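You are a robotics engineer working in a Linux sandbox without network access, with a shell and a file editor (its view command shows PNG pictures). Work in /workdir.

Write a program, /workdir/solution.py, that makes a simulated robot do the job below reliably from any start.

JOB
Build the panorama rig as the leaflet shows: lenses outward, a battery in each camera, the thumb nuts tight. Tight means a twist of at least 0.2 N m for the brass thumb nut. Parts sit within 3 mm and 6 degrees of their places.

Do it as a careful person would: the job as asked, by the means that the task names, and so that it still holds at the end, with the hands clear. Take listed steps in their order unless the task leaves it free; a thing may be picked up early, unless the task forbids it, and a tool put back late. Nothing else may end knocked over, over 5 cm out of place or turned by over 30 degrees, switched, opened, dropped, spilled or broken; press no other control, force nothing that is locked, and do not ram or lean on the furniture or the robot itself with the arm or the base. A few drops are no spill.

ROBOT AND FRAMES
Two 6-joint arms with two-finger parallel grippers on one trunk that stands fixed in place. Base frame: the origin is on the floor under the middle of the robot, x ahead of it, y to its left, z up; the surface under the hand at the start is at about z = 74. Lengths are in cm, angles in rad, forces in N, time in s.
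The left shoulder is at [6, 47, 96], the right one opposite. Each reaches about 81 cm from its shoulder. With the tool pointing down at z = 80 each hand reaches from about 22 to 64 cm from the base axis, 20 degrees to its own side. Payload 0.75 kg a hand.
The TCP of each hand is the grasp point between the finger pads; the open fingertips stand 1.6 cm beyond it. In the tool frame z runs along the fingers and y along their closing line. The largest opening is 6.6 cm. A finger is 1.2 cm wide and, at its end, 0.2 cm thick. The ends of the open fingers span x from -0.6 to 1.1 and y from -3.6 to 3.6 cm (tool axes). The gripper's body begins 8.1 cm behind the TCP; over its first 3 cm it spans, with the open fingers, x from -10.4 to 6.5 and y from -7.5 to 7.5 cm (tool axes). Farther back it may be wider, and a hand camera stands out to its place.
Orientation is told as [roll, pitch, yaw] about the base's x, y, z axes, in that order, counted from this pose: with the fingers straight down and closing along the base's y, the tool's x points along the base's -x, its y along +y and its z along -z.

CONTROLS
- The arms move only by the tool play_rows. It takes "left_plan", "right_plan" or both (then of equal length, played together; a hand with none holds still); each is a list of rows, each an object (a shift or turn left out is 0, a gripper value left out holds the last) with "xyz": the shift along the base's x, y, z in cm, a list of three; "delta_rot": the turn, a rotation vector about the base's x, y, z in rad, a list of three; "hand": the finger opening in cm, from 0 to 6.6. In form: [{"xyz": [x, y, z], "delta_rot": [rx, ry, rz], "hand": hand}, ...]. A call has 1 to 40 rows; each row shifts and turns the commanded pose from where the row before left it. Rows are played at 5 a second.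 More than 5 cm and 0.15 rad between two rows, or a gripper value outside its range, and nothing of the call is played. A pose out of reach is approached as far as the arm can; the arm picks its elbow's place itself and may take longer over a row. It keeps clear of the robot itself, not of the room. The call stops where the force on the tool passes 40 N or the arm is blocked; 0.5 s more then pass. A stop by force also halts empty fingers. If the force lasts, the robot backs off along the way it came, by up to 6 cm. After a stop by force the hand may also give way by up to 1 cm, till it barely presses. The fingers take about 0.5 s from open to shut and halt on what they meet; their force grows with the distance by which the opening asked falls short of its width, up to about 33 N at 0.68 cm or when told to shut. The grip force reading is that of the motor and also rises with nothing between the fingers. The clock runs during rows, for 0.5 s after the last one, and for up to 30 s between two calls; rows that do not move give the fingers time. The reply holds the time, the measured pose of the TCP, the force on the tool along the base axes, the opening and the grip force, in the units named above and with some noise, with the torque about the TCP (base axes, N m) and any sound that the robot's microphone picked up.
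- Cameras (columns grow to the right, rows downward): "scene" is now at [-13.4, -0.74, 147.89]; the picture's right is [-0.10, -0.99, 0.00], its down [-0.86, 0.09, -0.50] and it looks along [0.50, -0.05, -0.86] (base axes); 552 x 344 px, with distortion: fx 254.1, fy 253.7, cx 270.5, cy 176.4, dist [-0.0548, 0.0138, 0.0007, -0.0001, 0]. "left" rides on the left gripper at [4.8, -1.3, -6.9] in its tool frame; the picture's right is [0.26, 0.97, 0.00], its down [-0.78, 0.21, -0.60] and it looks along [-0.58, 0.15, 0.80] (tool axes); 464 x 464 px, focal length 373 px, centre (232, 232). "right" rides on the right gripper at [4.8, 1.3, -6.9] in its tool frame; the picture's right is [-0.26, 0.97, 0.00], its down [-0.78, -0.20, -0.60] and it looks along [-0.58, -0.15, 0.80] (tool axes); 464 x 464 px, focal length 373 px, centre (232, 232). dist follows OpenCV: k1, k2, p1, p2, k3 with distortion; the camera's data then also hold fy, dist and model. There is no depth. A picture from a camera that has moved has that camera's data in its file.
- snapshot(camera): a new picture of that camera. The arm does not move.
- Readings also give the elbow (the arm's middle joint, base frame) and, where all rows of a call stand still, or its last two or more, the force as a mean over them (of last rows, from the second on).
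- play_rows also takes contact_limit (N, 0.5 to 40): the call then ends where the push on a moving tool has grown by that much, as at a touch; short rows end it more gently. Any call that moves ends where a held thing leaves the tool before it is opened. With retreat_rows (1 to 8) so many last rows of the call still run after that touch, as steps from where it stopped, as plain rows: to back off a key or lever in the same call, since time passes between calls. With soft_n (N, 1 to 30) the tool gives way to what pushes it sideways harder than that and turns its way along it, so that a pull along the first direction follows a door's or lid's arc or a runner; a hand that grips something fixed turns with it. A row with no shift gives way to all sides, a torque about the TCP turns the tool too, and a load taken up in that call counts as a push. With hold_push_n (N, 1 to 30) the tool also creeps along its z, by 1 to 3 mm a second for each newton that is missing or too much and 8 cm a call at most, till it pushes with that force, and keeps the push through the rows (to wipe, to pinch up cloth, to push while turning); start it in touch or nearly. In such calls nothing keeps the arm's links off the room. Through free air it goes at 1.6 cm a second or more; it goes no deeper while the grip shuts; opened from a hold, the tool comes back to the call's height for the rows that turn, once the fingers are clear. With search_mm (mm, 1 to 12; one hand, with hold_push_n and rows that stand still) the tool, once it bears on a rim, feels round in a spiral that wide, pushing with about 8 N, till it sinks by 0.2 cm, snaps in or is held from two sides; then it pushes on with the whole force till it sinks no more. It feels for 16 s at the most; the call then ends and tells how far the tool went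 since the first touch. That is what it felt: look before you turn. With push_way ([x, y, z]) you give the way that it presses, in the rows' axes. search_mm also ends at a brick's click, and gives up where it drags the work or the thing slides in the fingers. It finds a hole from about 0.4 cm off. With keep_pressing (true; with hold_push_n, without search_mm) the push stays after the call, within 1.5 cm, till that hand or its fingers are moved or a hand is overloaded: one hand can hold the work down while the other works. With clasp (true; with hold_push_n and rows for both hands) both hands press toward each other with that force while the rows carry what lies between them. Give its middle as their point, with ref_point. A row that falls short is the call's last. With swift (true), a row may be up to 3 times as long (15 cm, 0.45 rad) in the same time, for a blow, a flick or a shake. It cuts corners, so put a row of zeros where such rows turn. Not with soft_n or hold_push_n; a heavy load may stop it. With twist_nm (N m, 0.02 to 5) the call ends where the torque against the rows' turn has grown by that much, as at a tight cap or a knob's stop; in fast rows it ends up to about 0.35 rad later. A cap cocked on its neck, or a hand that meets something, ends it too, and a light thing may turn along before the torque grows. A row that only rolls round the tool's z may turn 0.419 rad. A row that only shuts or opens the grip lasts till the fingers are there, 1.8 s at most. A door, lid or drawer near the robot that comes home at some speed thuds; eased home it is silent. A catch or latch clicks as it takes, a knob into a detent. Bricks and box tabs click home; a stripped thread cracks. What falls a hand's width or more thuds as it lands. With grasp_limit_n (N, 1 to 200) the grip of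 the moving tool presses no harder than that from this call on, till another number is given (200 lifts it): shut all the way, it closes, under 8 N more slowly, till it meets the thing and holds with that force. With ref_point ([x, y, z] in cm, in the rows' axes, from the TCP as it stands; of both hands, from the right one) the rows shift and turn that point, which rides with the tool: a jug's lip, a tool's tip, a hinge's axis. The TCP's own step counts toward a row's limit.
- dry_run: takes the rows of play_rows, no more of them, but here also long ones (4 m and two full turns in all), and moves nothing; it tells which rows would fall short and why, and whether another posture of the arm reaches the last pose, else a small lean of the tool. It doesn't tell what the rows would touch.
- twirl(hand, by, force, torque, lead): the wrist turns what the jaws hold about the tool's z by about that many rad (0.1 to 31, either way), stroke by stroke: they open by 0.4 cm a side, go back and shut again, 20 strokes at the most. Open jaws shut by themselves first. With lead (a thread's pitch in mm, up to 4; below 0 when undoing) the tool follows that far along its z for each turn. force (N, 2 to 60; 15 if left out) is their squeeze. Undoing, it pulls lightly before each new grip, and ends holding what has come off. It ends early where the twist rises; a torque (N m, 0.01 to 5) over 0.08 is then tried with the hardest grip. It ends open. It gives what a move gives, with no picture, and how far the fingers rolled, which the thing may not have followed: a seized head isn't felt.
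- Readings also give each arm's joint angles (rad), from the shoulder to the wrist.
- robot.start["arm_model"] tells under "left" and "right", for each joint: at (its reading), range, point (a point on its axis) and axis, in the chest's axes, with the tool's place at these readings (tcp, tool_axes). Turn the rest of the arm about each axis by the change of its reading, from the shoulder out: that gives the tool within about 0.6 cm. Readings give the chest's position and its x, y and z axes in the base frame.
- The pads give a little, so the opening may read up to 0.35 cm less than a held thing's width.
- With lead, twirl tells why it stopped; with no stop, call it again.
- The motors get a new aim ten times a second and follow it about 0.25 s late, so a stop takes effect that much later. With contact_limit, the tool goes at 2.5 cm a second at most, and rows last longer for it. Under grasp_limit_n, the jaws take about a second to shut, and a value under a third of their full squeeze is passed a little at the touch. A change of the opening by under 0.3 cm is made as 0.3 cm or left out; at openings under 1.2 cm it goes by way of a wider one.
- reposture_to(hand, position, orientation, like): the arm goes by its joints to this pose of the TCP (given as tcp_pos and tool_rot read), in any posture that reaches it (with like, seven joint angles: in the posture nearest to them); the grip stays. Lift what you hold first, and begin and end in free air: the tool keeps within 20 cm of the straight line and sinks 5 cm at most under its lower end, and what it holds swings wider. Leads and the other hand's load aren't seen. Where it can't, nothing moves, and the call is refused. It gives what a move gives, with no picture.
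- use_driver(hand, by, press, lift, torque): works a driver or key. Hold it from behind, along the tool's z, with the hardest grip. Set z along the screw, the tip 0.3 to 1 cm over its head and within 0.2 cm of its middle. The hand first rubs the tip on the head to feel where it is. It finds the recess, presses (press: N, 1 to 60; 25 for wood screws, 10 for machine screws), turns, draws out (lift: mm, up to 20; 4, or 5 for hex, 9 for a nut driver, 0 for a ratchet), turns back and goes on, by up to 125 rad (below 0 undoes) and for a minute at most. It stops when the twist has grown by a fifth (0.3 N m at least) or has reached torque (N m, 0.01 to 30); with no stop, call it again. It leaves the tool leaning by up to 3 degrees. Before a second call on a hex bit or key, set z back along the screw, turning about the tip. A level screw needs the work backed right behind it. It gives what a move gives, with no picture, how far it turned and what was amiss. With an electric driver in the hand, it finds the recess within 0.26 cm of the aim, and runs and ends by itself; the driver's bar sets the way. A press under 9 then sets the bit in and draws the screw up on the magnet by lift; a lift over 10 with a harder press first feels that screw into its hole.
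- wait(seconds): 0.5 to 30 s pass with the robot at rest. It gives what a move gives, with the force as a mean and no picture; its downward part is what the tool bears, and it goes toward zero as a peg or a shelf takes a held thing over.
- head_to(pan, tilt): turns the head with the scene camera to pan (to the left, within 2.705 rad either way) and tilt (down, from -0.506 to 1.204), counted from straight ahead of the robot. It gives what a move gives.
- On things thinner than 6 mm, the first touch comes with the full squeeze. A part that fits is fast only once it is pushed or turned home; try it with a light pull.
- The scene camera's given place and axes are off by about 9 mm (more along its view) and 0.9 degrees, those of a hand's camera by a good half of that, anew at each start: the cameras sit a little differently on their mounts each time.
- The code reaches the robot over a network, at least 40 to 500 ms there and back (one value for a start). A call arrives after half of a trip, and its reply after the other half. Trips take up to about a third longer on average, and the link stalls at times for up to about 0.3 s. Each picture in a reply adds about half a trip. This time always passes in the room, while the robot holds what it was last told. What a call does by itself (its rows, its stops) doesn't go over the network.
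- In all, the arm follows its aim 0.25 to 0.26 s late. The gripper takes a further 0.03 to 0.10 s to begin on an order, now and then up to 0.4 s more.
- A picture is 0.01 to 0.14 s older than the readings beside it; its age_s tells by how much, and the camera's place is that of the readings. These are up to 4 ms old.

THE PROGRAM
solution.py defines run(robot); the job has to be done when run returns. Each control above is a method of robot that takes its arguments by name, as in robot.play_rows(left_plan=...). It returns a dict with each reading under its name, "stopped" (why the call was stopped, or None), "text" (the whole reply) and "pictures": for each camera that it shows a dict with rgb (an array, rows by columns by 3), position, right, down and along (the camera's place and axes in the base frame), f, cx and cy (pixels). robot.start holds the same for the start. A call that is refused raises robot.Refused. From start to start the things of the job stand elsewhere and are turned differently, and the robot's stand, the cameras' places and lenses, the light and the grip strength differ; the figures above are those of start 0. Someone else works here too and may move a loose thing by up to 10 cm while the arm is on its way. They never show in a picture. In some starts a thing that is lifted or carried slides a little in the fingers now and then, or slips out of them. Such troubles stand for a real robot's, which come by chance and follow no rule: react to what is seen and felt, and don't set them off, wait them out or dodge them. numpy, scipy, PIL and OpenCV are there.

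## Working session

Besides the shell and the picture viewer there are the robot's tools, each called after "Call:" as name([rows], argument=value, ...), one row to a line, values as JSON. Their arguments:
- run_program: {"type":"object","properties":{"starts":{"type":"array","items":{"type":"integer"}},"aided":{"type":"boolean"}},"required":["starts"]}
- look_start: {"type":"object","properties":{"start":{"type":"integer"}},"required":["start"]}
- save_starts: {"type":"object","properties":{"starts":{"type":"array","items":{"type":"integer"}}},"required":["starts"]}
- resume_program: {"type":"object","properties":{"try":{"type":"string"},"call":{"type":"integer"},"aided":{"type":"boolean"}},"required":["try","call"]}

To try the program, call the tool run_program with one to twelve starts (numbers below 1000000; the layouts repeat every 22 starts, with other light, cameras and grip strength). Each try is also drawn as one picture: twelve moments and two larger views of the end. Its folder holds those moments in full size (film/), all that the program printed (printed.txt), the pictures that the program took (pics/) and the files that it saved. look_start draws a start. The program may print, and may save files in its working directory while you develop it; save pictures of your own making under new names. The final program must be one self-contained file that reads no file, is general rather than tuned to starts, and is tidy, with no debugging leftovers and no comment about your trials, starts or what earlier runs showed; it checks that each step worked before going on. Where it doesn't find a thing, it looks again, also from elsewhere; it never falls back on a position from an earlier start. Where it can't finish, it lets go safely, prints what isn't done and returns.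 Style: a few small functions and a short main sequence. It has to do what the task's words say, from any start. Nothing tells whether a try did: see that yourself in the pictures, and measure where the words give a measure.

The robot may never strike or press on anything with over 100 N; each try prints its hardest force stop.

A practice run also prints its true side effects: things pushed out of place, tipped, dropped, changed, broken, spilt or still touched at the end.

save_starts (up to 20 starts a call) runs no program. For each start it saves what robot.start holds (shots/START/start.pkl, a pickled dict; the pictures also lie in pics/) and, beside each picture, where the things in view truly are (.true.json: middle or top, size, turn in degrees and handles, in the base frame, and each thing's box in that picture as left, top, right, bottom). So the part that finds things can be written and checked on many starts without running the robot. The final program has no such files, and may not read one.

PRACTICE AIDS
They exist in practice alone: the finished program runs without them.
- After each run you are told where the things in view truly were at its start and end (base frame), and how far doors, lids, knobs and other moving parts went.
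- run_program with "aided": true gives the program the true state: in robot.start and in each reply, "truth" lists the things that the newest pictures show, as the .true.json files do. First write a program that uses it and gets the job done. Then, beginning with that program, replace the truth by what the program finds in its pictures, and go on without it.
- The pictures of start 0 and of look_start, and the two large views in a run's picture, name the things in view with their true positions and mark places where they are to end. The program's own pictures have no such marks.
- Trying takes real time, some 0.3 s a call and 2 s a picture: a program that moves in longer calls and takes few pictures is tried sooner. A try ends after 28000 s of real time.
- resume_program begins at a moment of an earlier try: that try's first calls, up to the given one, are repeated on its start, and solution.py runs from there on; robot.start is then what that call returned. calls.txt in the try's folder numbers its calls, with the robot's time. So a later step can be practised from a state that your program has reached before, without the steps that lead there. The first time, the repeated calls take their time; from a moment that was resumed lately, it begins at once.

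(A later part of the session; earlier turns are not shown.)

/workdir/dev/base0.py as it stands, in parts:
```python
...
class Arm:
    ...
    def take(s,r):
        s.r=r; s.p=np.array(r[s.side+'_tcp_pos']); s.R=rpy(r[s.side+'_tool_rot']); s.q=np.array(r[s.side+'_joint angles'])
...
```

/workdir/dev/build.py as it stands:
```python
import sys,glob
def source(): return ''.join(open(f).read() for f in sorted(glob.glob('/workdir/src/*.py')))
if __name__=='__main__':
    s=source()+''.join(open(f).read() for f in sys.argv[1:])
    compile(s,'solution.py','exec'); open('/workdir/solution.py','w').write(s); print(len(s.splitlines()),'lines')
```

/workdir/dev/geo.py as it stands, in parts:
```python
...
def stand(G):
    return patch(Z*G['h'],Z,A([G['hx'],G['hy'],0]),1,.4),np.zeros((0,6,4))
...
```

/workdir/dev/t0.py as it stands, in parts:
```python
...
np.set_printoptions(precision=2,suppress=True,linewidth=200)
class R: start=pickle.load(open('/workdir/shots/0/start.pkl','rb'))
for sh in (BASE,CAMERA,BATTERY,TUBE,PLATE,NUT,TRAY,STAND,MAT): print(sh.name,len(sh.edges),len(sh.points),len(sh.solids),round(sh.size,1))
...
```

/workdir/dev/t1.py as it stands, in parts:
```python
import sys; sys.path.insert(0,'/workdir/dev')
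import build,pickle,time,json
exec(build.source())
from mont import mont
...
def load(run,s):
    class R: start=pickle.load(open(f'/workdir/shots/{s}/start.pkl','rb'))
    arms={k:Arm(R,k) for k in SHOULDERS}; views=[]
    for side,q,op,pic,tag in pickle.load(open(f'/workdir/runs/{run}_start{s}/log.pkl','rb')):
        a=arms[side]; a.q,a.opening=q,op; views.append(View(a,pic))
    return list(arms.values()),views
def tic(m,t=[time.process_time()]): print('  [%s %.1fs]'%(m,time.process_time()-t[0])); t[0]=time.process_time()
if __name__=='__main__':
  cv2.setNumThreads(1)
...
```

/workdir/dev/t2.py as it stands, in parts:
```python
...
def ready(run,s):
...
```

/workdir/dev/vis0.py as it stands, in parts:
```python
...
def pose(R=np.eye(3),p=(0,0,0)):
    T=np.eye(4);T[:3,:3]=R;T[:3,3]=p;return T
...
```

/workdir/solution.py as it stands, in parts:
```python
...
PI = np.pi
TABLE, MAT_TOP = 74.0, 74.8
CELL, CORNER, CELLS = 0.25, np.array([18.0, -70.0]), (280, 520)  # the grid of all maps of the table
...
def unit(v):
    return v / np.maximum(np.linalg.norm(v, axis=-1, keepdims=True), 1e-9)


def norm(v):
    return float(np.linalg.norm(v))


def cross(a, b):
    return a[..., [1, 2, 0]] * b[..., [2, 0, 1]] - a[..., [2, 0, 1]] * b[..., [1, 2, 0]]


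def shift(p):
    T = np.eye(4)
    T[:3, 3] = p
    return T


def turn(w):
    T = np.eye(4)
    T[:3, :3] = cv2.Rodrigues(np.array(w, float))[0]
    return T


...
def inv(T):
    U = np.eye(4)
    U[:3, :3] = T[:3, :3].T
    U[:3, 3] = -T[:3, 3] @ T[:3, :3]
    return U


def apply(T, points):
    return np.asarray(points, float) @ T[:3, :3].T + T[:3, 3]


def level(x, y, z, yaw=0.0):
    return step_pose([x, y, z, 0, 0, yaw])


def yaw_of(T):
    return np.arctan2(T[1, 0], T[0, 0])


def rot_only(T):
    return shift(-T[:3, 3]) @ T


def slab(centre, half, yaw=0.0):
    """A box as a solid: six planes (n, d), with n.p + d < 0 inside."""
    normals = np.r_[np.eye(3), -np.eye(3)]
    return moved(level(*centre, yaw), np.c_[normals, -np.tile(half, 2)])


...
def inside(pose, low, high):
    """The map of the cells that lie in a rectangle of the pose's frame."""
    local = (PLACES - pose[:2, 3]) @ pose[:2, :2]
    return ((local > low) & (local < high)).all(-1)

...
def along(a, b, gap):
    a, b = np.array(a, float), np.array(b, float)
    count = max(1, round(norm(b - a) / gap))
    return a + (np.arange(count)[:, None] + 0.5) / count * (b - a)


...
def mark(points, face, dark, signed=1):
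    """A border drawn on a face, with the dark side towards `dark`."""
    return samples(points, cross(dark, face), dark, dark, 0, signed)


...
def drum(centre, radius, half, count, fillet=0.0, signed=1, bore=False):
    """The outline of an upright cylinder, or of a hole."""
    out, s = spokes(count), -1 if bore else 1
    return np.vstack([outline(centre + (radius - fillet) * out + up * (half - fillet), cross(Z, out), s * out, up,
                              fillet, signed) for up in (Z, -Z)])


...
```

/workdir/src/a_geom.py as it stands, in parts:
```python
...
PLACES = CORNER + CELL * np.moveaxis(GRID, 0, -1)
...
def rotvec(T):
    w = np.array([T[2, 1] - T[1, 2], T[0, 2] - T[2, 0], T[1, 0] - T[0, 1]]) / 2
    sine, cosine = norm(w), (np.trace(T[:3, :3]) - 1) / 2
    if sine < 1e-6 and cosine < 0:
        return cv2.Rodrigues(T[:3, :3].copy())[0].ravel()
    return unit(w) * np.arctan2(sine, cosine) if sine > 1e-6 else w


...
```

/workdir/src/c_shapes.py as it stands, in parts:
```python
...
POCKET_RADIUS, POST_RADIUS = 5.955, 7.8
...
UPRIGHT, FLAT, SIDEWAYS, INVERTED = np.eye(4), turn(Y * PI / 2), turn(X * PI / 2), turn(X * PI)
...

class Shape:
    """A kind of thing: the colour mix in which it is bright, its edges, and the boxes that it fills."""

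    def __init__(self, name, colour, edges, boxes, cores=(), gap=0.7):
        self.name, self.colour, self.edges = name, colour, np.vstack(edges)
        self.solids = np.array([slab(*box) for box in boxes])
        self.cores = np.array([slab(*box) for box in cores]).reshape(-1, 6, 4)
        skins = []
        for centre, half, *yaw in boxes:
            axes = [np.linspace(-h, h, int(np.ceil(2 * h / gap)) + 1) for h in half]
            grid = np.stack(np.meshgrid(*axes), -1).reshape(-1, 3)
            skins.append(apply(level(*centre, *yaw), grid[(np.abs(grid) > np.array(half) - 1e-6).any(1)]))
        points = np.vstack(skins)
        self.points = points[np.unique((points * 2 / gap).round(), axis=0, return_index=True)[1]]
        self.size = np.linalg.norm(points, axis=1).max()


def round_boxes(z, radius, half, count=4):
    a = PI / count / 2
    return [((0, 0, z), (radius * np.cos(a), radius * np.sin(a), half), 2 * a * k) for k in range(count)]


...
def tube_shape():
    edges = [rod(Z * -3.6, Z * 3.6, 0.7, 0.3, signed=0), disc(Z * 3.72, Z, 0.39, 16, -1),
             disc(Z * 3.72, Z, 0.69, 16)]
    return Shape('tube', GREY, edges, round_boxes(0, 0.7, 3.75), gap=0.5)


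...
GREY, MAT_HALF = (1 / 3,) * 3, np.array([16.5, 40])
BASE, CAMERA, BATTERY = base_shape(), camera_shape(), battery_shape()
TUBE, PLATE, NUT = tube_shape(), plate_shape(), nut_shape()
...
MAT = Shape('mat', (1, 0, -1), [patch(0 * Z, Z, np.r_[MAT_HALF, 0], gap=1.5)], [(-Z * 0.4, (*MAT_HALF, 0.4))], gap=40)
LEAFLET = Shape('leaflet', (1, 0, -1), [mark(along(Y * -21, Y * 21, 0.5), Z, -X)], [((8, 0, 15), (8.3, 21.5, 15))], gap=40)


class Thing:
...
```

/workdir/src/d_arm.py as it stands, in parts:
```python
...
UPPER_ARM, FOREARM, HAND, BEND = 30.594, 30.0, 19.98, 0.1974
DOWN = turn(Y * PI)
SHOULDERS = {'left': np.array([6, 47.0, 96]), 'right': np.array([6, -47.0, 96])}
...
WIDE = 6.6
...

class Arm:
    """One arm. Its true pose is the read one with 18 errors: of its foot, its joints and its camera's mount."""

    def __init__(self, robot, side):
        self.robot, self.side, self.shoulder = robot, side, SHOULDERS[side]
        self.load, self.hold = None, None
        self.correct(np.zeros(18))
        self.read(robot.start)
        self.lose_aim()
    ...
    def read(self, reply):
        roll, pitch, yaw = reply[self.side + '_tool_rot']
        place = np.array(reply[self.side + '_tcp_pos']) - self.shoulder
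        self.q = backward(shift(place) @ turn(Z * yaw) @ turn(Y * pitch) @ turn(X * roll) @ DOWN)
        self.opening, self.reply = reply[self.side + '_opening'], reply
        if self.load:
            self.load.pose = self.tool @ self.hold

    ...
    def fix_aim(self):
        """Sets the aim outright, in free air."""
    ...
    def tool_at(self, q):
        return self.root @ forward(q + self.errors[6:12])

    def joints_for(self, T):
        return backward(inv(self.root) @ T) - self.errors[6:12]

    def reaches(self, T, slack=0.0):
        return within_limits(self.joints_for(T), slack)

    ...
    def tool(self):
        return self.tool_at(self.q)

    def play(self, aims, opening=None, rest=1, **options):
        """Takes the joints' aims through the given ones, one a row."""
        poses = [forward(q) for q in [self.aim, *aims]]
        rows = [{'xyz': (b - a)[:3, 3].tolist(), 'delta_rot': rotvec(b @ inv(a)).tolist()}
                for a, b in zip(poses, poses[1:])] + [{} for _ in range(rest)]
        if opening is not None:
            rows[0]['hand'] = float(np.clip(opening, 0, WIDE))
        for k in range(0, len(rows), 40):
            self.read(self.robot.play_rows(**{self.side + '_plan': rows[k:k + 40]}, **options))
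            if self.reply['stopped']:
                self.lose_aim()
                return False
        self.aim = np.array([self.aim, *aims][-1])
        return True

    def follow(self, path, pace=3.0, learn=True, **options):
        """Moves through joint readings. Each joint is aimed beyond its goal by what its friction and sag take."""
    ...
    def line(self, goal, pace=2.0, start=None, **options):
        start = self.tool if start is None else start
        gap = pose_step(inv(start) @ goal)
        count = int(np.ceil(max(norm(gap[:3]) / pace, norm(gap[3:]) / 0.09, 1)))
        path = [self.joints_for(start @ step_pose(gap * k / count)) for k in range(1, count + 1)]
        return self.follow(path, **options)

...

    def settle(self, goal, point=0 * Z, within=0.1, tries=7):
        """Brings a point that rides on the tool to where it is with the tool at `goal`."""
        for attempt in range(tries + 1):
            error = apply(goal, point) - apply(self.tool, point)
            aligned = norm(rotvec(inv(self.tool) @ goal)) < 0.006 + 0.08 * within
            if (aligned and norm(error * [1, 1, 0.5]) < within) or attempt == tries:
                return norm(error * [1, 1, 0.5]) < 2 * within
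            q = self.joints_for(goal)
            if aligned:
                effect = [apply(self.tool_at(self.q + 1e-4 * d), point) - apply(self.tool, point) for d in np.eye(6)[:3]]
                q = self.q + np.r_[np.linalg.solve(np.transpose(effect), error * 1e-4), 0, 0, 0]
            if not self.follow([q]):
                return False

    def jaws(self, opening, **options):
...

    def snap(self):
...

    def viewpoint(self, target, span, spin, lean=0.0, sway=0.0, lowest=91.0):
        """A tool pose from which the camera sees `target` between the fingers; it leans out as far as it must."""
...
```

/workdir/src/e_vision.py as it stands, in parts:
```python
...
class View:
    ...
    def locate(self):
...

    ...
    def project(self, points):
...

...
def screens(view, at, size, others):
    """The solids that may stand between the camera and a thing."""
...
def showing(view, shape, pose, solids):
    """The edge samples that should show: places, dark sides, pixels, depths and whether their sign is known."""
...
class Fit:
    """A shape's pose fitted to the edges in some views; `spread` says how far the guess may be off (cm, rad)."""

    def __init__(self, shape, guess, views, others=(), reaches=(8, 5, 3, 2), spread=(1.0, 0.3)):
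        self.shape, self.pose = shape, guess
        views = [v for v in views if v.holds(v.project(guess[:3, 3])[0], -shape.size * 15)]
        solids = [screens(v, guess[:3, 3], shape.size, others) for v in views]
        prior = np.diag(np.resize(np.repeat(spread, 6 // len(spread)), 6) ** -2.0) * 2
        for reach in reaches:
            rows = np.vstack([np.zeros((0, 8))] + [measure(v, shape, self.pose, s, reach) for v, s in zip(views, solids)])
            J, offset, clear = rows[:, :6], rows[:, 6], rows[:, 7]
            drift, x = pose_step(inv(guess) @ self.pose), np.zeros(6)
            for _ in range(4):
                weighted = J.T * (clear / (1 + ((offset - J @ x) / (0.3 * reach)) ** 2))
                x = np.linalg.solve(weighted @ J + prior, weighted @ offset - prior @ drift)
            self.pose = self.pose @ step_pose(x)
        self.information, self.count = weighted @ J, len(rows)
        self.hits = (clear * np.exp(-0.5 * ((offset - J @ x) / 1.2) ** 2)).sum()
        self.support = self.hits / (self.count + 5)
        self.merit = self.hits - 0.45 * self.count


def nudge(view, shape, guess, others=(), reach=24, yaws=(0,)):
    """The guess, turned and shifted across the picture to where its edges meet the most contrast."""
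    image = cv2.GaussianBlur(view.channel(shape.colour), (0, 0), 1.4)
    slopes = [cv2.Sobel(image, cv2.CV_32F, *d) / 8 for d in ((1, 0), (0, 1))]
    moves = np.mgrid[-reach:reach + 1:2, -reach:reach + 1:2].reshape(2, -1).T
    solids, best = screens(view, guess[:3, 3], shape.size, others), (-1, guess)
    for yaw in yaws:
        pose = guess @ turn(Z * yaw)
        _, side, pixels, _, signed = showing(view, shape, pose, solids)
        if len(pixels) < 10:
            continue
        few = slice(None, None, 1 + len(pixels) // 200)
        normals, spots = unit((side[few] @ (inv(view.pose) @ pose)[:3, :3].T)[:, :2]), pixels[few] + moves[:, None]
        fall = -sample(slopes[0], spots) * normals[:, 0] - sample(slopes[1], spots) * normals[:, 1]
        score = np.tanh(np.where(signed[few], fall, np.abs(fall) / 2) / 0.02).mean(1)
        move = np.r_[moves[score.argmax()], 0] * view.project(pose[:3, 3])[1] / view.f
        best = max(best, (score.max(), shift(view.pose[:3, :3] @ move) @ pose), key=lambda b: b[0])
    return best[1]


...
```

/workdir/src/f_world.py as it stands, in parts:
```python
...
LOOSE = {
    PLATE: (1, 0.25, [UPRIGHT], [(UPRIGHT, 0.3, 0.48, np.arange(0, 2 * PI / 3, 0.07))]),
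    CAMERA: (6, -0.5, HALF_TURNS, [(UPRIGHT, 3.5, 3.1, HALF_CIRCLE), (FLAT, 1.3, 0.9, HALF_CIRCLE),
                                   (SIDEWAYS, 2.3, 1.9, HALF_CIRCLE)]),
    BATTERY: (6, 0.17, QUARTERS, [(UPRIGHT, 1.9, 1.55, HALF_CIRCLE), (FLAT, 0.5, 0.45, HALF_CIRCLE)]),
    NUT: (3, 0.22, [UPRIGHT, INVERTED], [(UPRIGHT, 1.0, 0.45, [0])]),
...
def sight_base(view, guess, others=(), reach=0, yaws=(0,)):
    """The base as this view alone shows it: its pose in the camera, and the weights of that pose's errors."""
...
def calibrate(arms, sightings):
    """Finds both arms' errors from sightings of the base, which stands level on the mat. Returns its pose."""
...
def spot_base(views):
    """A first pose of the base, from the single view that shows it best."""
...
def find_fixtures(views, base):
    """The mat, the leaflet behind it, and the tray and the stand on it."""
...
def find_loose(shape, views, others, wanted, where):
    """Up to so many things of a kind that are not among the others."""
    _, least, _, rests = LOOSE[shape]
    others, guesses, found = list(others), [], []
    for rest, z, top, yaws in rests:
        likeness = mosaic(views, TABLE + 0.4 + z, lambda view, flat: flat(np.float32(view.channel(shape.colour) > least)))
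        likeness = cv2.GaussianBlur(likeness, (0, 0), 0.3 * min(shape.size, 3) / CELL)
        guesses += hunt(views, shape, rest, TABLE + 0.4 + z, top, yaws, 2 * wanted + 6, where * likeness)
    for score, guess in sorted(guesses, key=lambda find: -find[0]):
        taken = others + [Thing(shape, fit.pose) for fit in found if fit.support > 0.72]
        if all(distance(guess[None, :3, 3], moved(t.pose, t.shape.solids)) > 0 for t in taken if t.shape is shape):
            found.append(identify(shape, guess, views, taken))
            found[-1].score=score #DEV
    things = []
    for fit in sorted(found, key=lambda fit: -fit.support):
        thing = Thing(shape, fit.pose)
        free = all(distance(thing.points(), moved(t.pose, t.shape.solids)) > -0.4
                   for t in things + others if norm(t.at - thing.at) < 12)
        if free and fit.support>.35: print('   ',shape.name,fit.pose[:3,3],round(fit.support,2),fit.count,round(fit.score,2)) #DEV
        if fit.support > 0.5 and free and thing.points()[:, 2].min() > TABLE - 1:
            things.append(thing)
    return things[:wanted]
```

```bash
cd /workdir && python3 - <<'E'
p='src/c_shapes.py'; s=open(p).read()
i=s.index("class Shape:"); j=s.index("def round_boxes")
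s=s[:i]+'''def skin(boxes, gap):
    """Points all over the faces of boxes, each given as centre, half sizes and perhaps a yaw."""
    parts = []
    for centre, half, *yaw in boxes:
        grid = np.array([*itertools.product(*(np.linspace(-h, h, int(np.ceil(2 * h / gap)) + 1) for h in half))])
        parts.append(apply(level(*centre, *yaw), grid[(np.abs(grid) > np.array(half) - 1e-6).any(1)]))
    return np.vstack(parts)


class Shape:
    """A kind of thing: the colour mix in which it is bright, its edges, and the boxes that it fills."""

    def __init__(self, name, colour, edges, boxes, cores=(), gap=0.7):
        self.name, self.colour, self.edges = name, colour, np.vstack(edges)
        self.solids = np.array([slab(*box) for box in boxes])
        self.cores = np.array([slab(*box) for box in cores]).reshape(-1, 6, 4)
        self.corners, points = np.array([skin([box], 99) for box in boxes]), skin(boxes, gap)
        self.points = points[np.unique((points * 2 / gap).round(), axis=0, return_index=True)[1]]
        self.size = np.linalg.norm(points, axis=1).max()


'''+s[j:]
s=s.replace("[((8, 0, 15), (8.3, 21.5, 15))], gap=40)","\n                [((9 + k, 0, 0.8 * k + 0.8), (9.3 - k, 21.5, 0.8 * k + 0.8)) for k in range(0)], gap=40)")
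s=s.replace('''LEAFLET = Shape('leaflet', (1, 0, -1), [mark(along(Y * -21, Y * 21, 0.5), Z, -X)], 
                [((9 + k, 0, 0.8 * k + 0.8), (9.3 - k, 21.5, 0.8 * k + 0.8)) for k in range(0)], gap=40)''',
'''LEAFLET = Shape('leaflet', (1, 0, -1), [mark(along(Y * -21, Y * 21, 0.5), Z, -X)],
                [((2 * k + 0.8, 0, 1.65 * (k + 1)), (1.1, 21.5, 1.65 * (k + 1))) for k in range(9)], gap=40)''')
s=s.replace('''             disc(Z * 3.72, Z, 0.69, 16)]''','''             disc(Z * 3.72, Z, 0.69, 16), drum(0 * Z, 0.7, 3.75, 16, signed=0)[32:]]''')
open(p,'w').write(s)

p='src/e_vision.py'; s=open(p).read()
s=s.replace('''    """A shape's pose fitted to the edges in some views; `spread` says how far the guess may be off (cm, rad)."""

    def __init__(self, shape, guess, views, others=(), reaches=(8, 5, 3, 2), spread=(1.0, 0.3)):''','''    """A shape's pose fitted to the edges in some views.

    `spread` says how far the guess may be off along and about the `axes` (cm, rad); `support` is the share of the
    edges that were found.
    """

    def __init__(self, shape, guess, views, others=(), reaches=(8, 5, 3, 2), spread=(1.0, 0.3), axes=UPRIGHT):''')
s=s.replace('''        prior = np.diag(np.resize(np.repeat(spread, 6 // len(spread)), 6) ** -2.0) * 2
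''','''        prior = np.kron(np.eye(2), (inv(axes) @ guess)[:3, :3]) / np.repeat(spread, 6 // len(spread))[:, None]
        prior = 2 * prior.T @ prior
''')
s=s.replace('''        move = np.r_[moves[score.argmax()], 0] * view.project(pose[:3, 3])[1] / view.f
        best = max(best, (score.max(), shift(view.pose[:3, :3] @ move) @ pose), key=lambda b: b[0])''','''        ray = view.pose[:3, :3] @ np.r_[view.project(pose[:3, 3])[0] + moves[score.argmax()] - view.centre, view.f]
        place = view.eye + ray * (pose[2, 3] - view.eye[2]) / min(ray[2], -1)
        best = max(best, (score.max(), shift(place - pose[:3, 3]) @ pose), key=lambda b: b[0])''')
s=s.replace("pose = guess @ turn(Z * yaw)\n        _, side","pose = shift(guess[:3, 3]) @ turn(Z * yaw) @ rot_only(guess)\n        _, side")
s=s.replace("The guess, turned and shifted across the picture to where","The guess, turned and slid at its height to where")
open(p,'w').write(s)

p='src/d_arm.py'; s=open(p).read()
s=s.replace('''class Arm:''','''def hand_points(opening):
    """Points all over the hand, in the tool's frame."""
    return np.vstack([HAND_BODY, FINGER + Y * opening / 2, FINGER * [1, -1, 1] - Y * opening / 2])


HAND_BODY = np.vstack([skin([((0, 0, -9.15), (2.7, 7.9, 2.2)), ((-6.7, 0, -10.3), (4, 2.8, 2.5)),
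                             ((5.1, 0, -8.5), (1.8, 2.3, 2))], 1.1), skin([((0, 0, -17), (3.5, 4, 6))], 2.5)])
FINGER = np.array([(x, y, 1.55 - back) for back in np.r_[0:3:0.4, 3:9:0.8]
                   for x in np.linspace(-0.1 - 0.35 * min(back, 6), 0.85 + 0.314 * min(back, 6), 3 + int(back > 1) * 2)
                   for y in np.linspace(0, 0.2 + 0.46 * back, 2 + int(back > 2))])


class Arm:''')
i=s.index("    def arc"); j=s.index("    def settle")
s=s[:i]+'''    def raised(self, T, height):
        """The joints for a pose straight above T, drawn in as far as the arm's length asks."""
        wrist = apply(T, -Z * HAND) + Z * height - self.root[:3, 3]
        return self.joints_for(shift(Z * height - unit(wrist) * max(norm(wrist) - 59.5, 0)) @ T)

'''+s[j:]
open(p,'w').write(s)
E
cat > src/g_plan.py <<'E'


# ---------------------------------------------------------------- planning

PAD = np.array([0.35, 0, 0.6])
GAP, LOOK = 1.4, 7.0  # how much wider than a thing the fingers open, and from how far back the hand looks at it
MARGINS, MARGIN_COSTS = (0.3, 0.6, 1.0, 2.0), (np.inf, 2.0, 0.7, 0.2, 0.0)


class Relief:
    """The heights of the mat and the things on the table, grown by each of the margins."""

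    def __init__(self, mat, things):
        self.floor = np.where(inside(mat.pose, -MAT_HALF - 0.3, MAT_HALF + 0.3), MAT_TOP, TABLE)
        self.tops = np.zeros(CELLS, np.float32)
        boxes = np.vstack([apply(thing.pose, thing.shape.corners) for thing in things])
        for box in boxes[np.argsort(boxes[..., 2].max(1))]:
            hull = cv2.convexHull(np.int32((box[:, 1::-1] - CORNER[::-1]) / CELL * 8))
            cv2.fillConvexPoly(self.tops, hull, float(box[:, 2].max()), shift=3)
        discs = [np.uint8(np.hypot(*np.mgrid[-8:9, -8:9]) * CELL <= margin) for margin in MARGINS]
        self.maps = np.stack([np.maximum(self.floor + 0.12, cv2.dilate(self.tops, disc) + margin / 2)
                              for disc, margin in zip(discs, MARGINS)], -1).astype(np.float32)

    def depths(self, poses, points):
        """For each pose and margin, how deep the points that it carries dip into the relief."""
        world = np.float32(poses[:, :3, :3]) @ np.float32(points.T) + np.float32(poses[:, :3, 3:])
        i, j = (np.clip((world[:, k] - CORNER[k]) / CELL + 0.5, 0, CELLS[k] - 1).astype(int) for k in range(2))
        return (self.maps[i, j] - world[:, 2, :, None]).max(1)

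    def room(self):
        """The map of the distances to the nearest thing."""
        return cv2.distanceTransform(np.uint8(self.tops == 0), cv2.DIST_L2, 5) * CELL


class Grips:
    """The tool's poses on a kind of thing, from anchors: a point, the closing axis, the width and the pull-backs."""

    def __init__(self, anchors, twins=(UPRIGHT,)):
        rows = []
        for (point, axis, width, backs), twin, k, y in itertools.product(anchors, twins, range(24), (1, -1)):
            z = np.cos(k * PI / 12) * np.roll(axis, 1) + np.sin(k * PI / 12) * np.roll(axis, 2)
            T = shift(point)
            T[:3, :3] = np.transpose([cross(y * axis, z), y * axis, z])
            rows += [(twin @ T @ shift(-PAD - Z * back), width, back) for back in backs]
        self.poses, self.widths, self.costs = (np.array(column) for column in zip(*rows))


def spins(count, whole=2 * PI):
    return [turn(Z * whole * k / count) for k in range(count)]


GRIPS = {
    BASE: Grips([((POCKET_RADIUS, 0, 2.12), X, 3.18, [0])], spins(6)),
    CAMERA: Grips([((0.3, 0.4, 1.55), X, 3.15, [0]), ((0, 0, 0), Y, 4.6, [0, 0.5]), ((0, 0, 1.8), Y, 4.6, [0.01])]),
    BATTERY: Grips([((0, 0, 1.05), X, 1.1, [0]), ((0, 0, 0), X, 1.1, [0.2]), ((0, 0, 0), Y, 3.2, [0.01, 0.65, 0.9]),
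                    ((0, 0, 0), Z, 3.4, [0.01, 0.65, 0.9])]),
    TUBE: Grips([((0, 0, 2.8), X, 1.4, [0]), ((0, 0, 1.6), X, 1.4, [0.5, 0.8])], spins(8, PI)),
    PLATE: Grips([((0, 0, 2.0), X, 2.4, [0])], spins(12, PI)),
    NUT: Grips([((0, 0, 0), X, 2.6, [0.15, 0.65])], spins(8, PI)),
}


def grip_costs(arm, grips, poses, relief, upright=1.0):
    """For each pose of a thing and each grip, the cost of having the open hand there; infinite where it cannot be."""
    tools = np.asarray(poses)[:, None] @ grips.poses
    leans = np.arccos(np.clip(-tools[..., 2, 2], -1, 1))
    costs, able = np.full(leans.shape, np.inf), leans < 1.25
    able[able] = arm.reaches(tools[able], 0.02) & arm.reaches(tools[able] @ shift(-Z * LOOK), -0.08)
    for width in np.unique(grips.widths):
        pairs, points = np.argwhere(able & (grips.widths == width)), hand_points(width + GAP)
        for k in range(0, len(pairs), 400):
            some = tuple(pairs[k:k + 400].T)
            clear = (relief.depths(tools[some], points) < 0).sum(1)
            costs[some] = 1 + np.take(MARGIN_COSTS, clear) + ~arm.reaches(tools[some], 0.1)
    return costs + upright * leans * (0.5 + leans) + 0.4 * grips.costs


def route(arms, thing, goals, stops, relief):
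    """The cheapest way of a thing to one of the goals, with regrasps at the stops.

    `goals` holds poses, a cost for each, the arms that may put it there and how much a leaning hand costs there.
    Returns the cost and the first leg: arm, grip, pose, and whether that is a goal.
    """
    ends, end_costs, last_arms, upright = goals
    grips, poses = GRIPS[thing.shape], [thing.pose, *stops, *ends]
    costs = np.array([np.vstack([grip_costs(arm, grips, poses[:-len(ends)], relief),
                                 grip_costs(arm, grips, ends, relief, upright) + (0 if arm in last_arms else np.inf)])
                      for arm in arms])
    to_go = np.r_[np.full(1 + len(stops), np.inf), end_costs]
    for _ in range(4):
        onward = (costs + to_go[:, None]).min(1, keepdims=True)
        to_go[1:-len(ends)] = 2 + (costs + onward).min((0, 2))[1:-len(ends)]
    totals = costs[:, :1] + costs + to_go[:, None]
    k, place, grip = np.unravel_index(totals.argmin(), totals.shape)
    return totals.min(), arms[k], grip, poses[place], place > len(stops)
E
cat > src/h_skills.py <<'E'


# ---------------------------------------------------------------- the bench: moving, looking, picking and putting

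HOMES = {'left': level(30, 38, 100) @ DOWN, 'right': level(30, -38, 100) @ DOWN}
OVERVIEW = {'right': [(37, -46), (60, -46), (59, -19), (35, -16)], 'left': [(35, 32), (60, 33), (62, 10), (36, 8)]}
BASE_VIEWS = [(22, -2.5, 0.6, 0), (26, -1.5, 0, 0.35), (24, -1.5, 0.3, -0.3), (28, 0, -0.2, 0), (24, 1.5, 0.3, 0.3),
              (26, 1.5, 0, -0.35), (22, 2.5, 0.6, 0)]
RESTING = (0.6, 0.6, 0.12, 0.03, 0.03, 0.2)


class Stuck(Exception):
    pass


class Bench:
    def __init__(self, robot):
        self.left, self.right = self.arms = [Arm(robot, side) for side in SHOULDERS]
        self.mat, self.base, self.things = None, None, []

    def others(self, *skipped):
        return [thing for thing in self.things if thing not in skipped]

    def all(self, shape, fitted=False):
        return [thing for thing in self.things if thing.shape is shape and thing.fitted == fitted]

    def relief(self, *skipped):
        return Relief(self.mat, self.others(*skipped))

    def travel(self, arm, goal, opening=None):
        """Up, across and down to the goal, no higher than the things on the way ask."""
        for other in self.arms:
            if other is not arm and norm((other.tool - HOMES[other.side])[:3, 3]) > 5 and goal is not HOMES[arm.side]:
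                self.travel(other, HOMES[other.side])
        start, end = arm.tool, arm.joints_for(goal)
        count = int(max(np.abs(end - arm.q).max() / 0.11, norm((goal - start)[:3, 3]) / 1.5)) + 2
        poses = np.array([arm.tool_at(q) for q in np.linspace(arm.q, end, count)])
        points = hand_points(max(arm.opening, opening or 0))
        if arm.load:
            points = np.vstack([points, apply(arm.hold, arm.load.shape.points)])
        lowest = (poses[:, 2, :3] @ points.T).min(1) + poses[:, 2, 3]
        needs = 88 - lowest
        if self.mat:
            needs = np.maximum(self.relief(arm.load).depths(poses, points)[:, -1] + 0.6, MAT_TOP + 1.6 - lowest)
        needs = np.max([np.r_[needs[1:], 0], needs, np.r_[0, needs[:-1]]], 0)
        heights = np.minimum(np.maximum.accumulate(needs), np.maximum.accumulate(needs[::-1])[::-1])
        if heights[0] > 0.3 and not arm.follow([arm.raised(start, h) for h in np.arange(heights[0], 0, -1.5)[::-1]], 1.5):
            return False
        if arm.adrift:
            arm.fix_aim()
        if not arm.follow([arm.raised(T, h) for T, h in zip(poses, heights)][1:], opening=opening):
            return False
        return heights[-1] < 0.1 or arm.follow([arm.raised(goal, h) for h in np.arange(0, heights[-1], 1.5)[::-1]], 1.5)

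    def views_of(self, arm, target, ways):
        """Pictures of a place, each from a distance and with a spin, lean and sway of the tool."""
        goals = [arm.viewpoint(np.array(target), *way) for way in ways]
        return [arm.snap() for goal in goals if goal is not None and self.travel(arm, goal, WIDE)]

    def overview(self, arm, spins=(-1.9, 0, 1.9)):
        return [view for k, place in enumerate(OVERVIEW[arm.side])
                for view in self.views_of(arm, (*place, 76), [(32, spin) for spin in spins[::1 - 2 * (k % 2)]])]

    def survey(self):
        """Calibrates the arms on the base and finds everything on the table."""
        views, base = [], None
        for arm in self.right, self.left:
            views += self.overview(arm)
            base = spot_base(views) if base is None else base
            if base is None:
                raise Stuck('the base was not found')
            views += self.views_of(arm, base[:3, 3] + Z, BASE_VIEWS)
        self.views = views  #DEV
        for reach in (40, 0):
            sightings = [sight_base(view, base, (), reach, np.linspace(-0.12, 0.12, 7)) for view in views]
            base = calibrate(self.arms, [sighting for sighting in sightings if sighting])
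            for view in views:
                view.locate()
        self.base = Thing(BASE, base)
        self.mat, self.leaflet, tray, self.stand = find_fixtures(views, self.base)
        self.things = [self.base, self.leaflet, tray, self.stand]
        self.things += [Thing(TUBE, self.stand.pose @ shift([0, y, 4.75])) for y in (-5, 0, 5)]
        self.find(views)

    def find(self, views):
        """Adds the missing things that these views show."""
        table = inside(self.mat.pose, (-21, -61), (45, 61)) & ~inside(self.leaflet.pose, (0, -22), (40, 22))
        for shape, (count, *_) in LOOSE.items():
            missing = count - sum(thing.shape is shape for thing in self.things)
            if missing:
                self.things += find_loose(shape, views, self.things, missing, table)
E
cat > dev/tail0.py <<'E'


import pickle,time,io
np.set_printoptions(precision=2,suppress=True,linewidth=200)
_out=open('log.txt','w')
def log(*a): print('[%d]'%Counted.n,*a,file=_out,flush=True)
class Counted:
    n=0
    def __init__(s,r): s.r=r; s.start=r.start; s.Refused=r.Refused
    def __getattr__(s,k):
        f=getattr(s.r,k)
        def g(**kw):
            Counted.n+=1; return f(**kw)
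        return g
def dump(bench,name):
    class P(pickle.Pickler):
        def persistent_id(s,o):
            if isinstance(o,Shape): return o.name.upper()
            if isinstance(o,Counted): return 'robot'
            if isinstance(o,type) and o in(Bench,Arm,Thing,View): return o.__name__
            if isinstance(o,dict) and 'text' in o and 'pictures' in o: return ('d',{k:v for k,v in o.items() if k!='pictures'})
    for v in getattr(bench,'views',[]): v.channels={}
    P(open(name,'wb'),2).dump((Counted.n,bench))
def undump(name,robot):
    class U(pickle.Unpickler):
        def persistent_load(s,k): return robot if k=='robot' else k[1] if isinstance(k,tuple) else globals()[k]
    Counted.n,b=U(open(name,'rb')).load(); return b
E
cat > dev/x5.py <<'E'
def run(robot):
    robot=Counted(robot); b=Bench(robot)
    b.survey(); dump(b,'survey.pkl'); del b.views; dump(b,'s%d.pkl'%Counted.n)
    log({sh.name:len(b.all(sh)) for sh in LOOSE},b.right.reply['time'],b.left.reply['time'])
    print({sh.name:len(b.all(sh)) for sh in LOOSE})
E
sed -i "s/        if free and fit.support>.35: print(/        if free and fit.support>.35: log(/" src/f_world.py
sed -i "s/^exec(build.source())/exec(build.source()); log=print/" dev/t1.py
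python3 dev/build.py dev/tail0.py dev/x5.py && cat > dev/fake.py <<'E'
# kinematic stand-in for smoke tests
import sys; sys.path.insert(0,'/workdir/dev')
import pickle,os
os.chdir('/tmp'); exec(open('/workdir/solution.py').read())
class R:
    Refused=ValueError
    start=pickle.load(open('/workdir/shots/0/start.pkl','rb'))
    def __init__(s): s.r=dict(s.start); s.r['stopped']=None; s.rows=0
    def T(s,h):
        r,p,y=s.r[h+'_tool_rot']; return shift(s.r[h+'_tcp_pos'])@turn(Z*y)@turn(Y*p)@turn(X*r)
    def set(s,h,T): s.r[h+'_tcp_pos']=T[:3,3].tolist(); s.r[h+'_tool_rot']=[np.arctan2(T[2,1],T[2,2]),-np.arcsin(T[2,0]),yaw_of(T)]
    def play_rows(s,**k):
        for h in('left','right'):
            for row in k.get(h+'_plan',[]):
                assert norm(row.get('xyz',[0]))<=5 and norm(row.get('delta_rot',[0]))<=.15,row
                T=s.T(h); U=turn(row.get('delta_rot',[0,0,0]))@T; U[:3,3]=T[:3,3]+row.get('xyz',[0,0,0]); s.set(h,U); s.rows+=1
                if 'hand' in row: s.r[h+'_opening']=row['hand']
        return dict(s.r)
    def reposture_to(s,hand,position,orientation,like): s.r[hand+'_tcp_pos']=position; s.r[hand+'_tool_rot']=orientation; return dict(s.r)
    def snapshot(s,camera): return s.start
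if __name__=='__main__':
    r=R(); b=Bench(Counted(r))
    for a in b.arms: print(len(b.overview(a)),r.rows,Counted.n,a.tool[:3,3]); print(len(b.views_of(a,(52,-6,76),BASE_VIEWS)),r.rows)
    dump(b,'/tmp/t.pkl'); print(undump('/tmp/t.pkl',r).arms); print(len(hand_points(3)),{k.name:len(g.poses) for k,g in GRIPS.items()})
E
python3 dev/fake.py
```

```text
1031 lines
12 283 27 [44.85 13.61 96.61]
7 408
12 701 70 [32.85 -5.69 96.75]
7 816
[<__main__.Arm object at 0x7f4ad028b750>, <__main__.Arm object at 0x7f4acfe90b00>]
1156 {'base': 288, 'camera': 192, 'battery': 384, 'tube': 1152, 'plate': 576, 'nut': 768}
```

```bash
cd /workdir && python3 - <<'E'
p='src/g_plan.py'; s=open(p).read()
i=s.index("def route(")
s=s[:i]+'''def route(arms, grips, starts, stops, goals, relief, fitter=None):
    """The cheapest way for one of some things to one of the goals, with regrasps at the stops.

    `starts` pairs each thing with the relief around it. Only the `fitter`, if given, may end the way, and it
    should not lean there. Returns the first leg: thing, arm, grip, pose, and the goal's number if it ends at one.
    """
    def at_goals(arm):
        return grip_costs(arm, grips, goals, relief, 12.0 if fitter else 1.0) + (np.inf if fitter not in (None, arm) else 0)

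    poses, first = [*goals, *stops], len(goals)
    costs = np.array([np.vstack([at_goals(arm), grip_costs(arm, grips, stops, relief)]) for arm in arms])
    to_go = np.r_[np.zeros(first), np.full(len(stops), np.inf)]
    for _ in range(4):
        onward = (costs + to_go[:, None]).min(1, keepdims=True)
        to_go[first:] = 2 + (costs + onward).min((0, 2))[first:]
    totals = np.array([[grip_costs(arm, grips, [thing.pose], around_it) for arm in arms]
                       for thing, around_it in starts]) + costs + to_go[:, None]
    start, arm, place, grip = np.unravel_index(totals.argmin(), totals.shape)
    log('route',starts[0][0].shape.name,totals.min((1,2,3))) #DEV
    if np.isfinite(totals.min()):
        return starts[start][0], arms[arm], grip, poses[place], place if place < first else None
    return None
'''
s=s.replace("tools = np.asarray(poses)[:, None] @ grips.poses","tools = np.reshape(poses, (-1, 1, 4, 4)) @ grips.poses")
s=s.replace("pairs, points = np.argwhere(able & (grips.widths == width)), hand_points(width + GAP)","pairs, points = np.argwhere(able & (grips.widths == width)), hand_points(min(width + GAP, WIDE))")
open(p,'w').write(s)
E
cat >> src/h_skills.py <<'E'

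    def search(self, place):
        """Looks for what is missing: near a place first, then all over the table."""
        near = min(self.arms, key=lambda arm: norm(arm.shoulder - place))
        rounds = [lambda: self.views_of(near, (*place[:2], 76), [(28, spin) for spin in (-2, -0.7, 0.7, 2)]),
                  lambda: self.overview(near), lambda: self.overview(self.arms[near is self.left])]
        views = []
        for more in rounds:
            views += more()
            self.find(views)
            if all(sum(thing.shape is shape for thing in self.things) == LOOSE[shape][0] for shape in LOOSE):
                return

    def lose(self, thing):
        log('LOST',thing.shape.name,thing.at) #DEV
        self.things.remove(thing)
        self.search(thing.at)

    def refit(self, thing, view, spread=RESTING, reach=20):
        """Corrects a thing's pose from one view, if that shows it."""
        others = self.others(thing)
        guesses = [thing.pose] + [nudge(view, thing.shape, thing.pose, others, reach)] * (reach > 0)
        fit = max((Fit(thing.shape, guess, [view], others, (8, 5, 3, 2, 2), spread) for guess in guesses),
                  key=lambda fit: fit.merit)
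        log('  refit',thing.shape.name,'%.2f'%fit.support,fit.count,(fit.pose-thing.pose)[:3,3],np.degrees(rotvec(fit.pose@inv(thing.pose)))); show(view,[(thing.shape,fit.pose)],others) #DEV
        if fit.support > 0.45:
            thing.pose = fit.pose
        return fit.support > 0.45

    def holding(self, arm, view=None):
        """Whether the load is still between the fingers; a view also corrects how it lies there."""
        thing = arm.load
        if arm.opening < arm.width - 0.45:
            arm.load = None
            arm.jaws(arm.width + GAP)
            self.lose(thing)
            return False
        if view:
            guesses = [thing.pose, nudge(view, thing.shape, thing.pose, (), 24)]
            fit = max((Fit(thing.shape, guess, [view], (), (12, 8, 5, 3, 2, 2), (0.4, 0.12, 0.4, 0.02, 0.12, 0.02), view.tool)
                       for guess in guesses), key=lambda fit: fit.merit)
            log('  hold',thing.shape.name,'%.2f'%fit.support,fit.count,(inv(view.tool)@fit.pose-arm.hold)[:3,3],np.degrees(rotvec(inv(view.tool)@fit.pose@inv(arm.hold))),arm.opening); show(view,[(thing.shape,fit.pose)],[]) #DEV
            if fit.support > 0.4:
                thing.pose, arm.hold = fit.pose, inv(view.tool) @ fit.pose
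        return True

    def pick(self, arm, thing, grip):
        grips, before = GRIPS[thing.shape], thing.pose
        on_thing, width = grips.poses[grip], grips.widths[grip]
        if not self.travel(arm, thing.pose @ on_thing @ shift(-Z * LOOK), width + GAP):
            return False
        if not self.refit(thing, arm.snap()):
            self.lose(thing)
            return False
        if norm((thing.pose - before)[:3, 3]) > 0.7:
            return False
        goal = thing.pose @ on_thing
        arm.line(goal @ shift(-Z * 2.5))
        arm.settle(goal @ shift(-Z * 2.5), Z, 0.2, 3)
        arm.line(goal, 1.0, start=goal @ shift(-Z * 2.5))
        arm.settle(goal, Z, 0.25, 2)
        off = apply(inv(goal) @ arm.tool, PAD) - PAD
        arm.jaws(0)
        log('  shut',thing.shape.name,arm.side,off,arm.opening,width,'lean %.0f'%np.degrees(np.arccos(-goal[2,2]))) #DEV
        if abs(arm.opening - width + 0.1) > 0.4:
            self.let_go(arm, width)
            return False
        arm.load, arm.width, arm.hold = thing, width, shift(-off * [1, 0, 1]) @ inv(on_thing)
        return True

    def let_go(self, arm, width):
        arm.load = None
        arm.jaws(width + GAP)
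        arm.line(arm.tool @ shift(-Z * LOOK), 1.5)

    def carry(self, arm, pose):
        """Takes the load to a pose. Returns a view from there, or None if it was lost on the way."""
        for _ in range(2):
            arrived = self.travel(arm, pose @ inv(arm.hold))
            if not self.holding(arm):
                return None
            if arrived:
                break
        view = arm.snap()
        self.holding(arm, view)
        return view

    def put(self, arm, pose):
        thing = arm.load
        if self.carry(arm, shift(Z * 1.8) @ pose):
            goal = pose @ inv(arm.hold)
            arm.line(shift(Z * 0.7) @ goal, 1.0)
            arm.line(shift(Z * -0.3) @ goal, 0.5, learn=False)
            log('  down',(thing.pose-pose)[:3,3]) #DEV
            self.let_go(arm, arm.width)
            thing.pose = shift((thing.at - pose[:3, 3]) * [1, 1, 0]) @ pose
            if not self.refit(thing, arm.snap()):
                self.lose(thing)

    def spots(self, shape, shunned=None):
        """Free flat places for a thing: where both arms reach it, and where each one does so best."""
        relief, foot = self.relief(), min(shape.size, 3.0)
        room = relief.room()
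        if shunned is not None:
            room = np.minimum(room, np.linalg.norm(PLACES - shunned[:2, 3], axis=-1) - 10.5)
        flat = inside(self.mat.pose, foot - MAT_HALF, MAT_HALF - foot) | ~inside(self.mat.pose, -MAT_HALF - shape.size - 1, MAT_HALF + shape.size + 1)
        free = flat & inside(self.mat.pose, (-14, -53), (40, 53)) & (room > shape.size + 0.8)
        left, right = (np.linalg.norm(PLACES - arm.shoulder[:2], axis=-1) for arm in self.arms)
        wishes = left + 5 * np.maximum(right - 55, 0), np.abs(right - 45) / 2, np.abs(left - 48) / 2
        cells = [np.unravel_index(np.where(free, wish - 1.5 * np.minimum(room, shape.size + 4), np.inf).argmin(), CELLS)
                 for wish in wishes]
        return [np.r_[PLACES[cell], relief.floor[cell]] for cell in cells if free[cell]]

    def fetch(self, things, goals, fitter=None, shunned=None):
        """One leg of the way of one of the things to one of the goals. At the last leg, the thing stays in the hand,
        and the arm and the goal's number are returned."""
        shape = things[0].shape
        starts = [(thing, self.relief() if shape is BASE else self.relief(thing)) for thing in things]
        stops = resting(shape, self.spots(shape, shunned), STABLE[shape])
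        leg = route(self.arms, GRIPS[shape], starts, stops, goals, self.relief(*things[:shape is BASE]), fitter)
        if leg is None:
            raise Stuck(f'no way was found to take the {shape.name}')
        thing, arm, grip, pose, goal = leg
        log('leg',shape.name,thing.at,arm.side,'->',pose[:3,3],goal) #DEV
        if not self.pick(arm, thing, grip):
            return None, None
        if goal is None:
            self.put(arm, pose)
            return None, None
        return arm, goal


STABLE = {BASE: [], CAMERA: [UPRIGHT, inv(FLAT), SIDEWAYS, inv(SIDEWAYS)], BATTERY: [UPRIGHT, FLAT, SIDEWAYS],
          TUBE: [UPRIGHT], PLATE: [UPRIGHT], NUT: [UPRIGHT, SIDEWAYS]}


def resting(shape, spots, attitudes):
    return [shift(spot - Z * apply(attitude, shape.points)[:, 2].min()) @ spin @ attitude
            for spot in spots for attitude in attitudes for spin in spins(12)]


def choose_site(bench):
    """Where on the mat the right hand reaches all of the base from straight above, with the least in the way."""
    loose = [thing for thing in bench.things if thing.shape in LOOSE and thing.shape is not TUBE]
    way = bench.right.shoulder[:2] - PLACES
    cost = np.maximum(np.linalg.norm(way, axis=-1) - 47, 0) ** 2 / 2 - 0.3 * np.minimum(bench.relief(bench.base, *loose).room(), 13)
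    cost += 99 * (bench.relief(bench.base, *loose).room() < 10.6) + 99 * ~inside(bench.mat.pose, 8 - MAT_HALF, MAT_HALF - 8)
    blocks = [Relief(bench.mat, [thing]).room() < 10.6 for thing in loose]
    cell = np.unravel_index((cost + 2 * np.sum(blocks, 0)).argmin(), CELLS)
    site = level(*PLACES[cell], MAT_TOP, np.arctan2(*way[cell][::-1]) - PI / 6)
    return site, [thing for thing, block in zip(loose, blocks) if block[cell]]


def bring_base_near(bench):
    for _ in range(16):
        site, blockers = choose_site(bench)
        log('site',site[:3,3],norm((site[:3,3]-bench.right.shoulder)[:2]),[t.shape.name for t in blockers]) #DEV
        if norm((bench.base.at - bench.right.shoulder)[:2]) < norm((site[:3, 3] - bench.right.shoulder)[:2]) + 1.2:
            return
        if blockers:
            goals = resting(blockers[0].shape, bench.spots(blockers[0].shape, site)[:2], [UPRIGHT])
        else:
            goals = [site @ spin for spin in spins(3)]
        arm, goal = bench.fetch(blockers[:1] or [bench.base], goals, shunned=site)
        if arm:
            bench.put(arm, goals[goal])
    raise Stuck('the base could not be brought within reach')
E
cat >> dev/tail0.py <<'E'
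import os
def show(view,items,others):
    os.makedirs('ov',exist_ok=True); im=cv2.resize(view.rgb[...,::-1],None,fx=2,fy=2,interpolation=cv2.INTER_CUBIC)
    for shape,pose in items:
        _,_,u,_,_=showing(view,shape,pose,screens(view,pose[:3,3],shape.size,others))
        for p in u: cv2.circle(im,tuple((((p+.5)*2-.5)*8).round().astype(int)),10,(0,0,255),-1,cv2.LINE_AA,3)
    cv2.imwrite('ov/%04d_%s.jpg'%(Counted.n,items[0][0].name),im,[1,85])
def mark_state(b): dump(b,'s%d.pkl'%Counted.n); log('=== STATE',Counted.n,b.right.reply['time'])
E
cat > dev/x5.py <<'E'
def run(robot):
    robot=Counted(robot); b=Bench(robot)
    b.survey(); dump(b,'survey.pkl'); del b.views
    log({sh.name:len(b.all(sh)) for sh in LOOSE}); mark_state(b)
    bring_base_near(b); mark_state(b)
E
python3 dev/build.py dev/tail0.py dev/x5.py; cat > dev/t6.py <<'E'
from t2 import *
arms,views,B=ready('009',sys.argv[1])
class R: start=pickle.load(open(f'/workdir/shots/0/start.pkl','rb'))
b=Bench(R); b.left,b.right=b.arms=arms
b.base=Thing(BASE,B); b.mat,b.leaflet,tray,b.stand=find_fixtures(views,b.base); b.things=[b.base,b.leaflet,tray,b.stand]+[Thing(TUBE,b.stand.pose@shift([0,y,4.75])) for y in(-5,0,5)]
log=lambda *a:0
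b.find(views); log=print; tic('find')
def pick(arm,thing,grip):
    arm.load=thing; T=thing.pose@GRIPS[thing.shape].poses[grip]; print('  lean',np.degrees(np.arccos(-T[2,2])).round()); tic('plan'); return True
def put(arm,pose): arm.load.pose=pose; arm.load=None
b.pick,b.put=pick,put
bring_base_near(b)
E
python3 dev/t6.py 0; python3 dev/t6.py 13
```

```text
1210 lines
    plate [ 48.7  -26.7   74.66] 0.83 1108 0.34
    camera [46.14 22.16 78.1 ] 0.83 458 0.22
    camera [ 32.82 -16.11  78.11] 0.82 616 0.21
    camera [61.31 22.01 78.14] 0.81 633 0.21
    camera [52.95 28.46 78.16] 0.81 628 0.28
    camera [30.28  2.41 78.05] 0.79 551 0.17
    camera [64.54 12.69 75.5 ] 0.38 332 0.17
    battery [58.91 15.02 76.48] 0.78 477 0.22
    battery [37.51  5.51 76.5 ] 0.76 464 0.29
    battery [44.18 10.2  76.48] 0.65 544 0.28
    battery [37.92 28.58 76.5 ] 0.62 390 0.27
    battery [30.17 -2.01 76.46] 0.62 340 0.15
    battery [40.61 19.39 76.47] 0.6 502 0.28
    nut [ 28.59 -23.43  75.63] 0.81 117 0.18
    nut [ 43.28 -40.98  75.67] 0.79 319 0.41
    nut [ 60.41 -42.68  75.67] 0.78 385 0.47
  [find 10.2s]
site [ 48.75 -30.    74.8 ] 46.00611372415627 ['plate']
route plate [2.]
leg plate [ 48.7  -26.7   74.66] right -> [ 30.5 -57.   74. ] 0
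  lean 0.0
  [plan 1.0s]
site [ 48.75 -30.    74.8 ] 46.00611372415627 []
route base [4.]
leg base [48.68 -7.26 74.8 ] right -> [ 48.75 -30.    74.8 ] 0
  lean 0.0
  [plan 0.3s]
site [ 48.75 -30.    74.8 ] 46.00611372415627 []
    plate [ 54.08 -22.37  74.77] 0.88 1049 0.31
    camera [57.55 33.4  78.09] 0.87 506 0.21
    camera [47.42 32.22 78.11] 0.87 513 0.25
    camera [63.18 23.52 78.1 ] 0.8 703 0.3
    camera [65.09 33.9  78.06] 0.78 758 0.32
    camera [31.03 18.57 77.29] 0.78 483 0.26
    camera [56.45 42.35 77.71] 0.78 512 0.24
    battery [30.09  1.39 74.55] 0.77 540 0.07
    battery [30.96 10.04 74.57] 0.74 519 0.06
    battery [49.91 37.94 76.49] 0.72 357 0.25
    battery [63.57 41.48 76.08] 0.71 332 0.27
    battery [34.08 31.09 76.54] 0.64 382 0.25
    battery [45.78 20.86 76.5 ] 0.62 512 0.22
    nut [38.47 -9.   75.67] 0.85 374 0.39
    nut [ 32.33 -20.83  75.69] 0.78 332 0.38
    nut [ 48.72 -36.92  75.76] 0.77 380 0.42
  [find 9.9s]
site [ 50.75 -31.75  74.8 ] 47.277108625634035 ['plate', 'nut']
route plate [2.]
leg plate [ 54.08 -22.37  74.77] right -> [ 33.75 -49.25  74.  ] 0
  lean 0.0
  [plan 1.0s]
site [ 50.75 -31.75  74.8 ] 47.277108625634035 ['nut']
route nut [2.57]
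leg nut [ 48.72 -36.92  75.76] right -> [36.75 -1.75 75.8 ] 0
  lean 5.0
  [plan 1.7s]
site [ 50.75 -31.75  74.8 ] 47.277108625634035 []
route base [inf]Traceback (most recent call last):
  File "/workdir/dev/t6.py", line 12, in <module>
    bring_base_near(b)
    ~~~~~~~~~~~~~~~^^^
  File "<string>", line 1167, in bring_base_near
  File "<string>", line 1125, in fetch
t1.Stuck: no way was found to take the base
```

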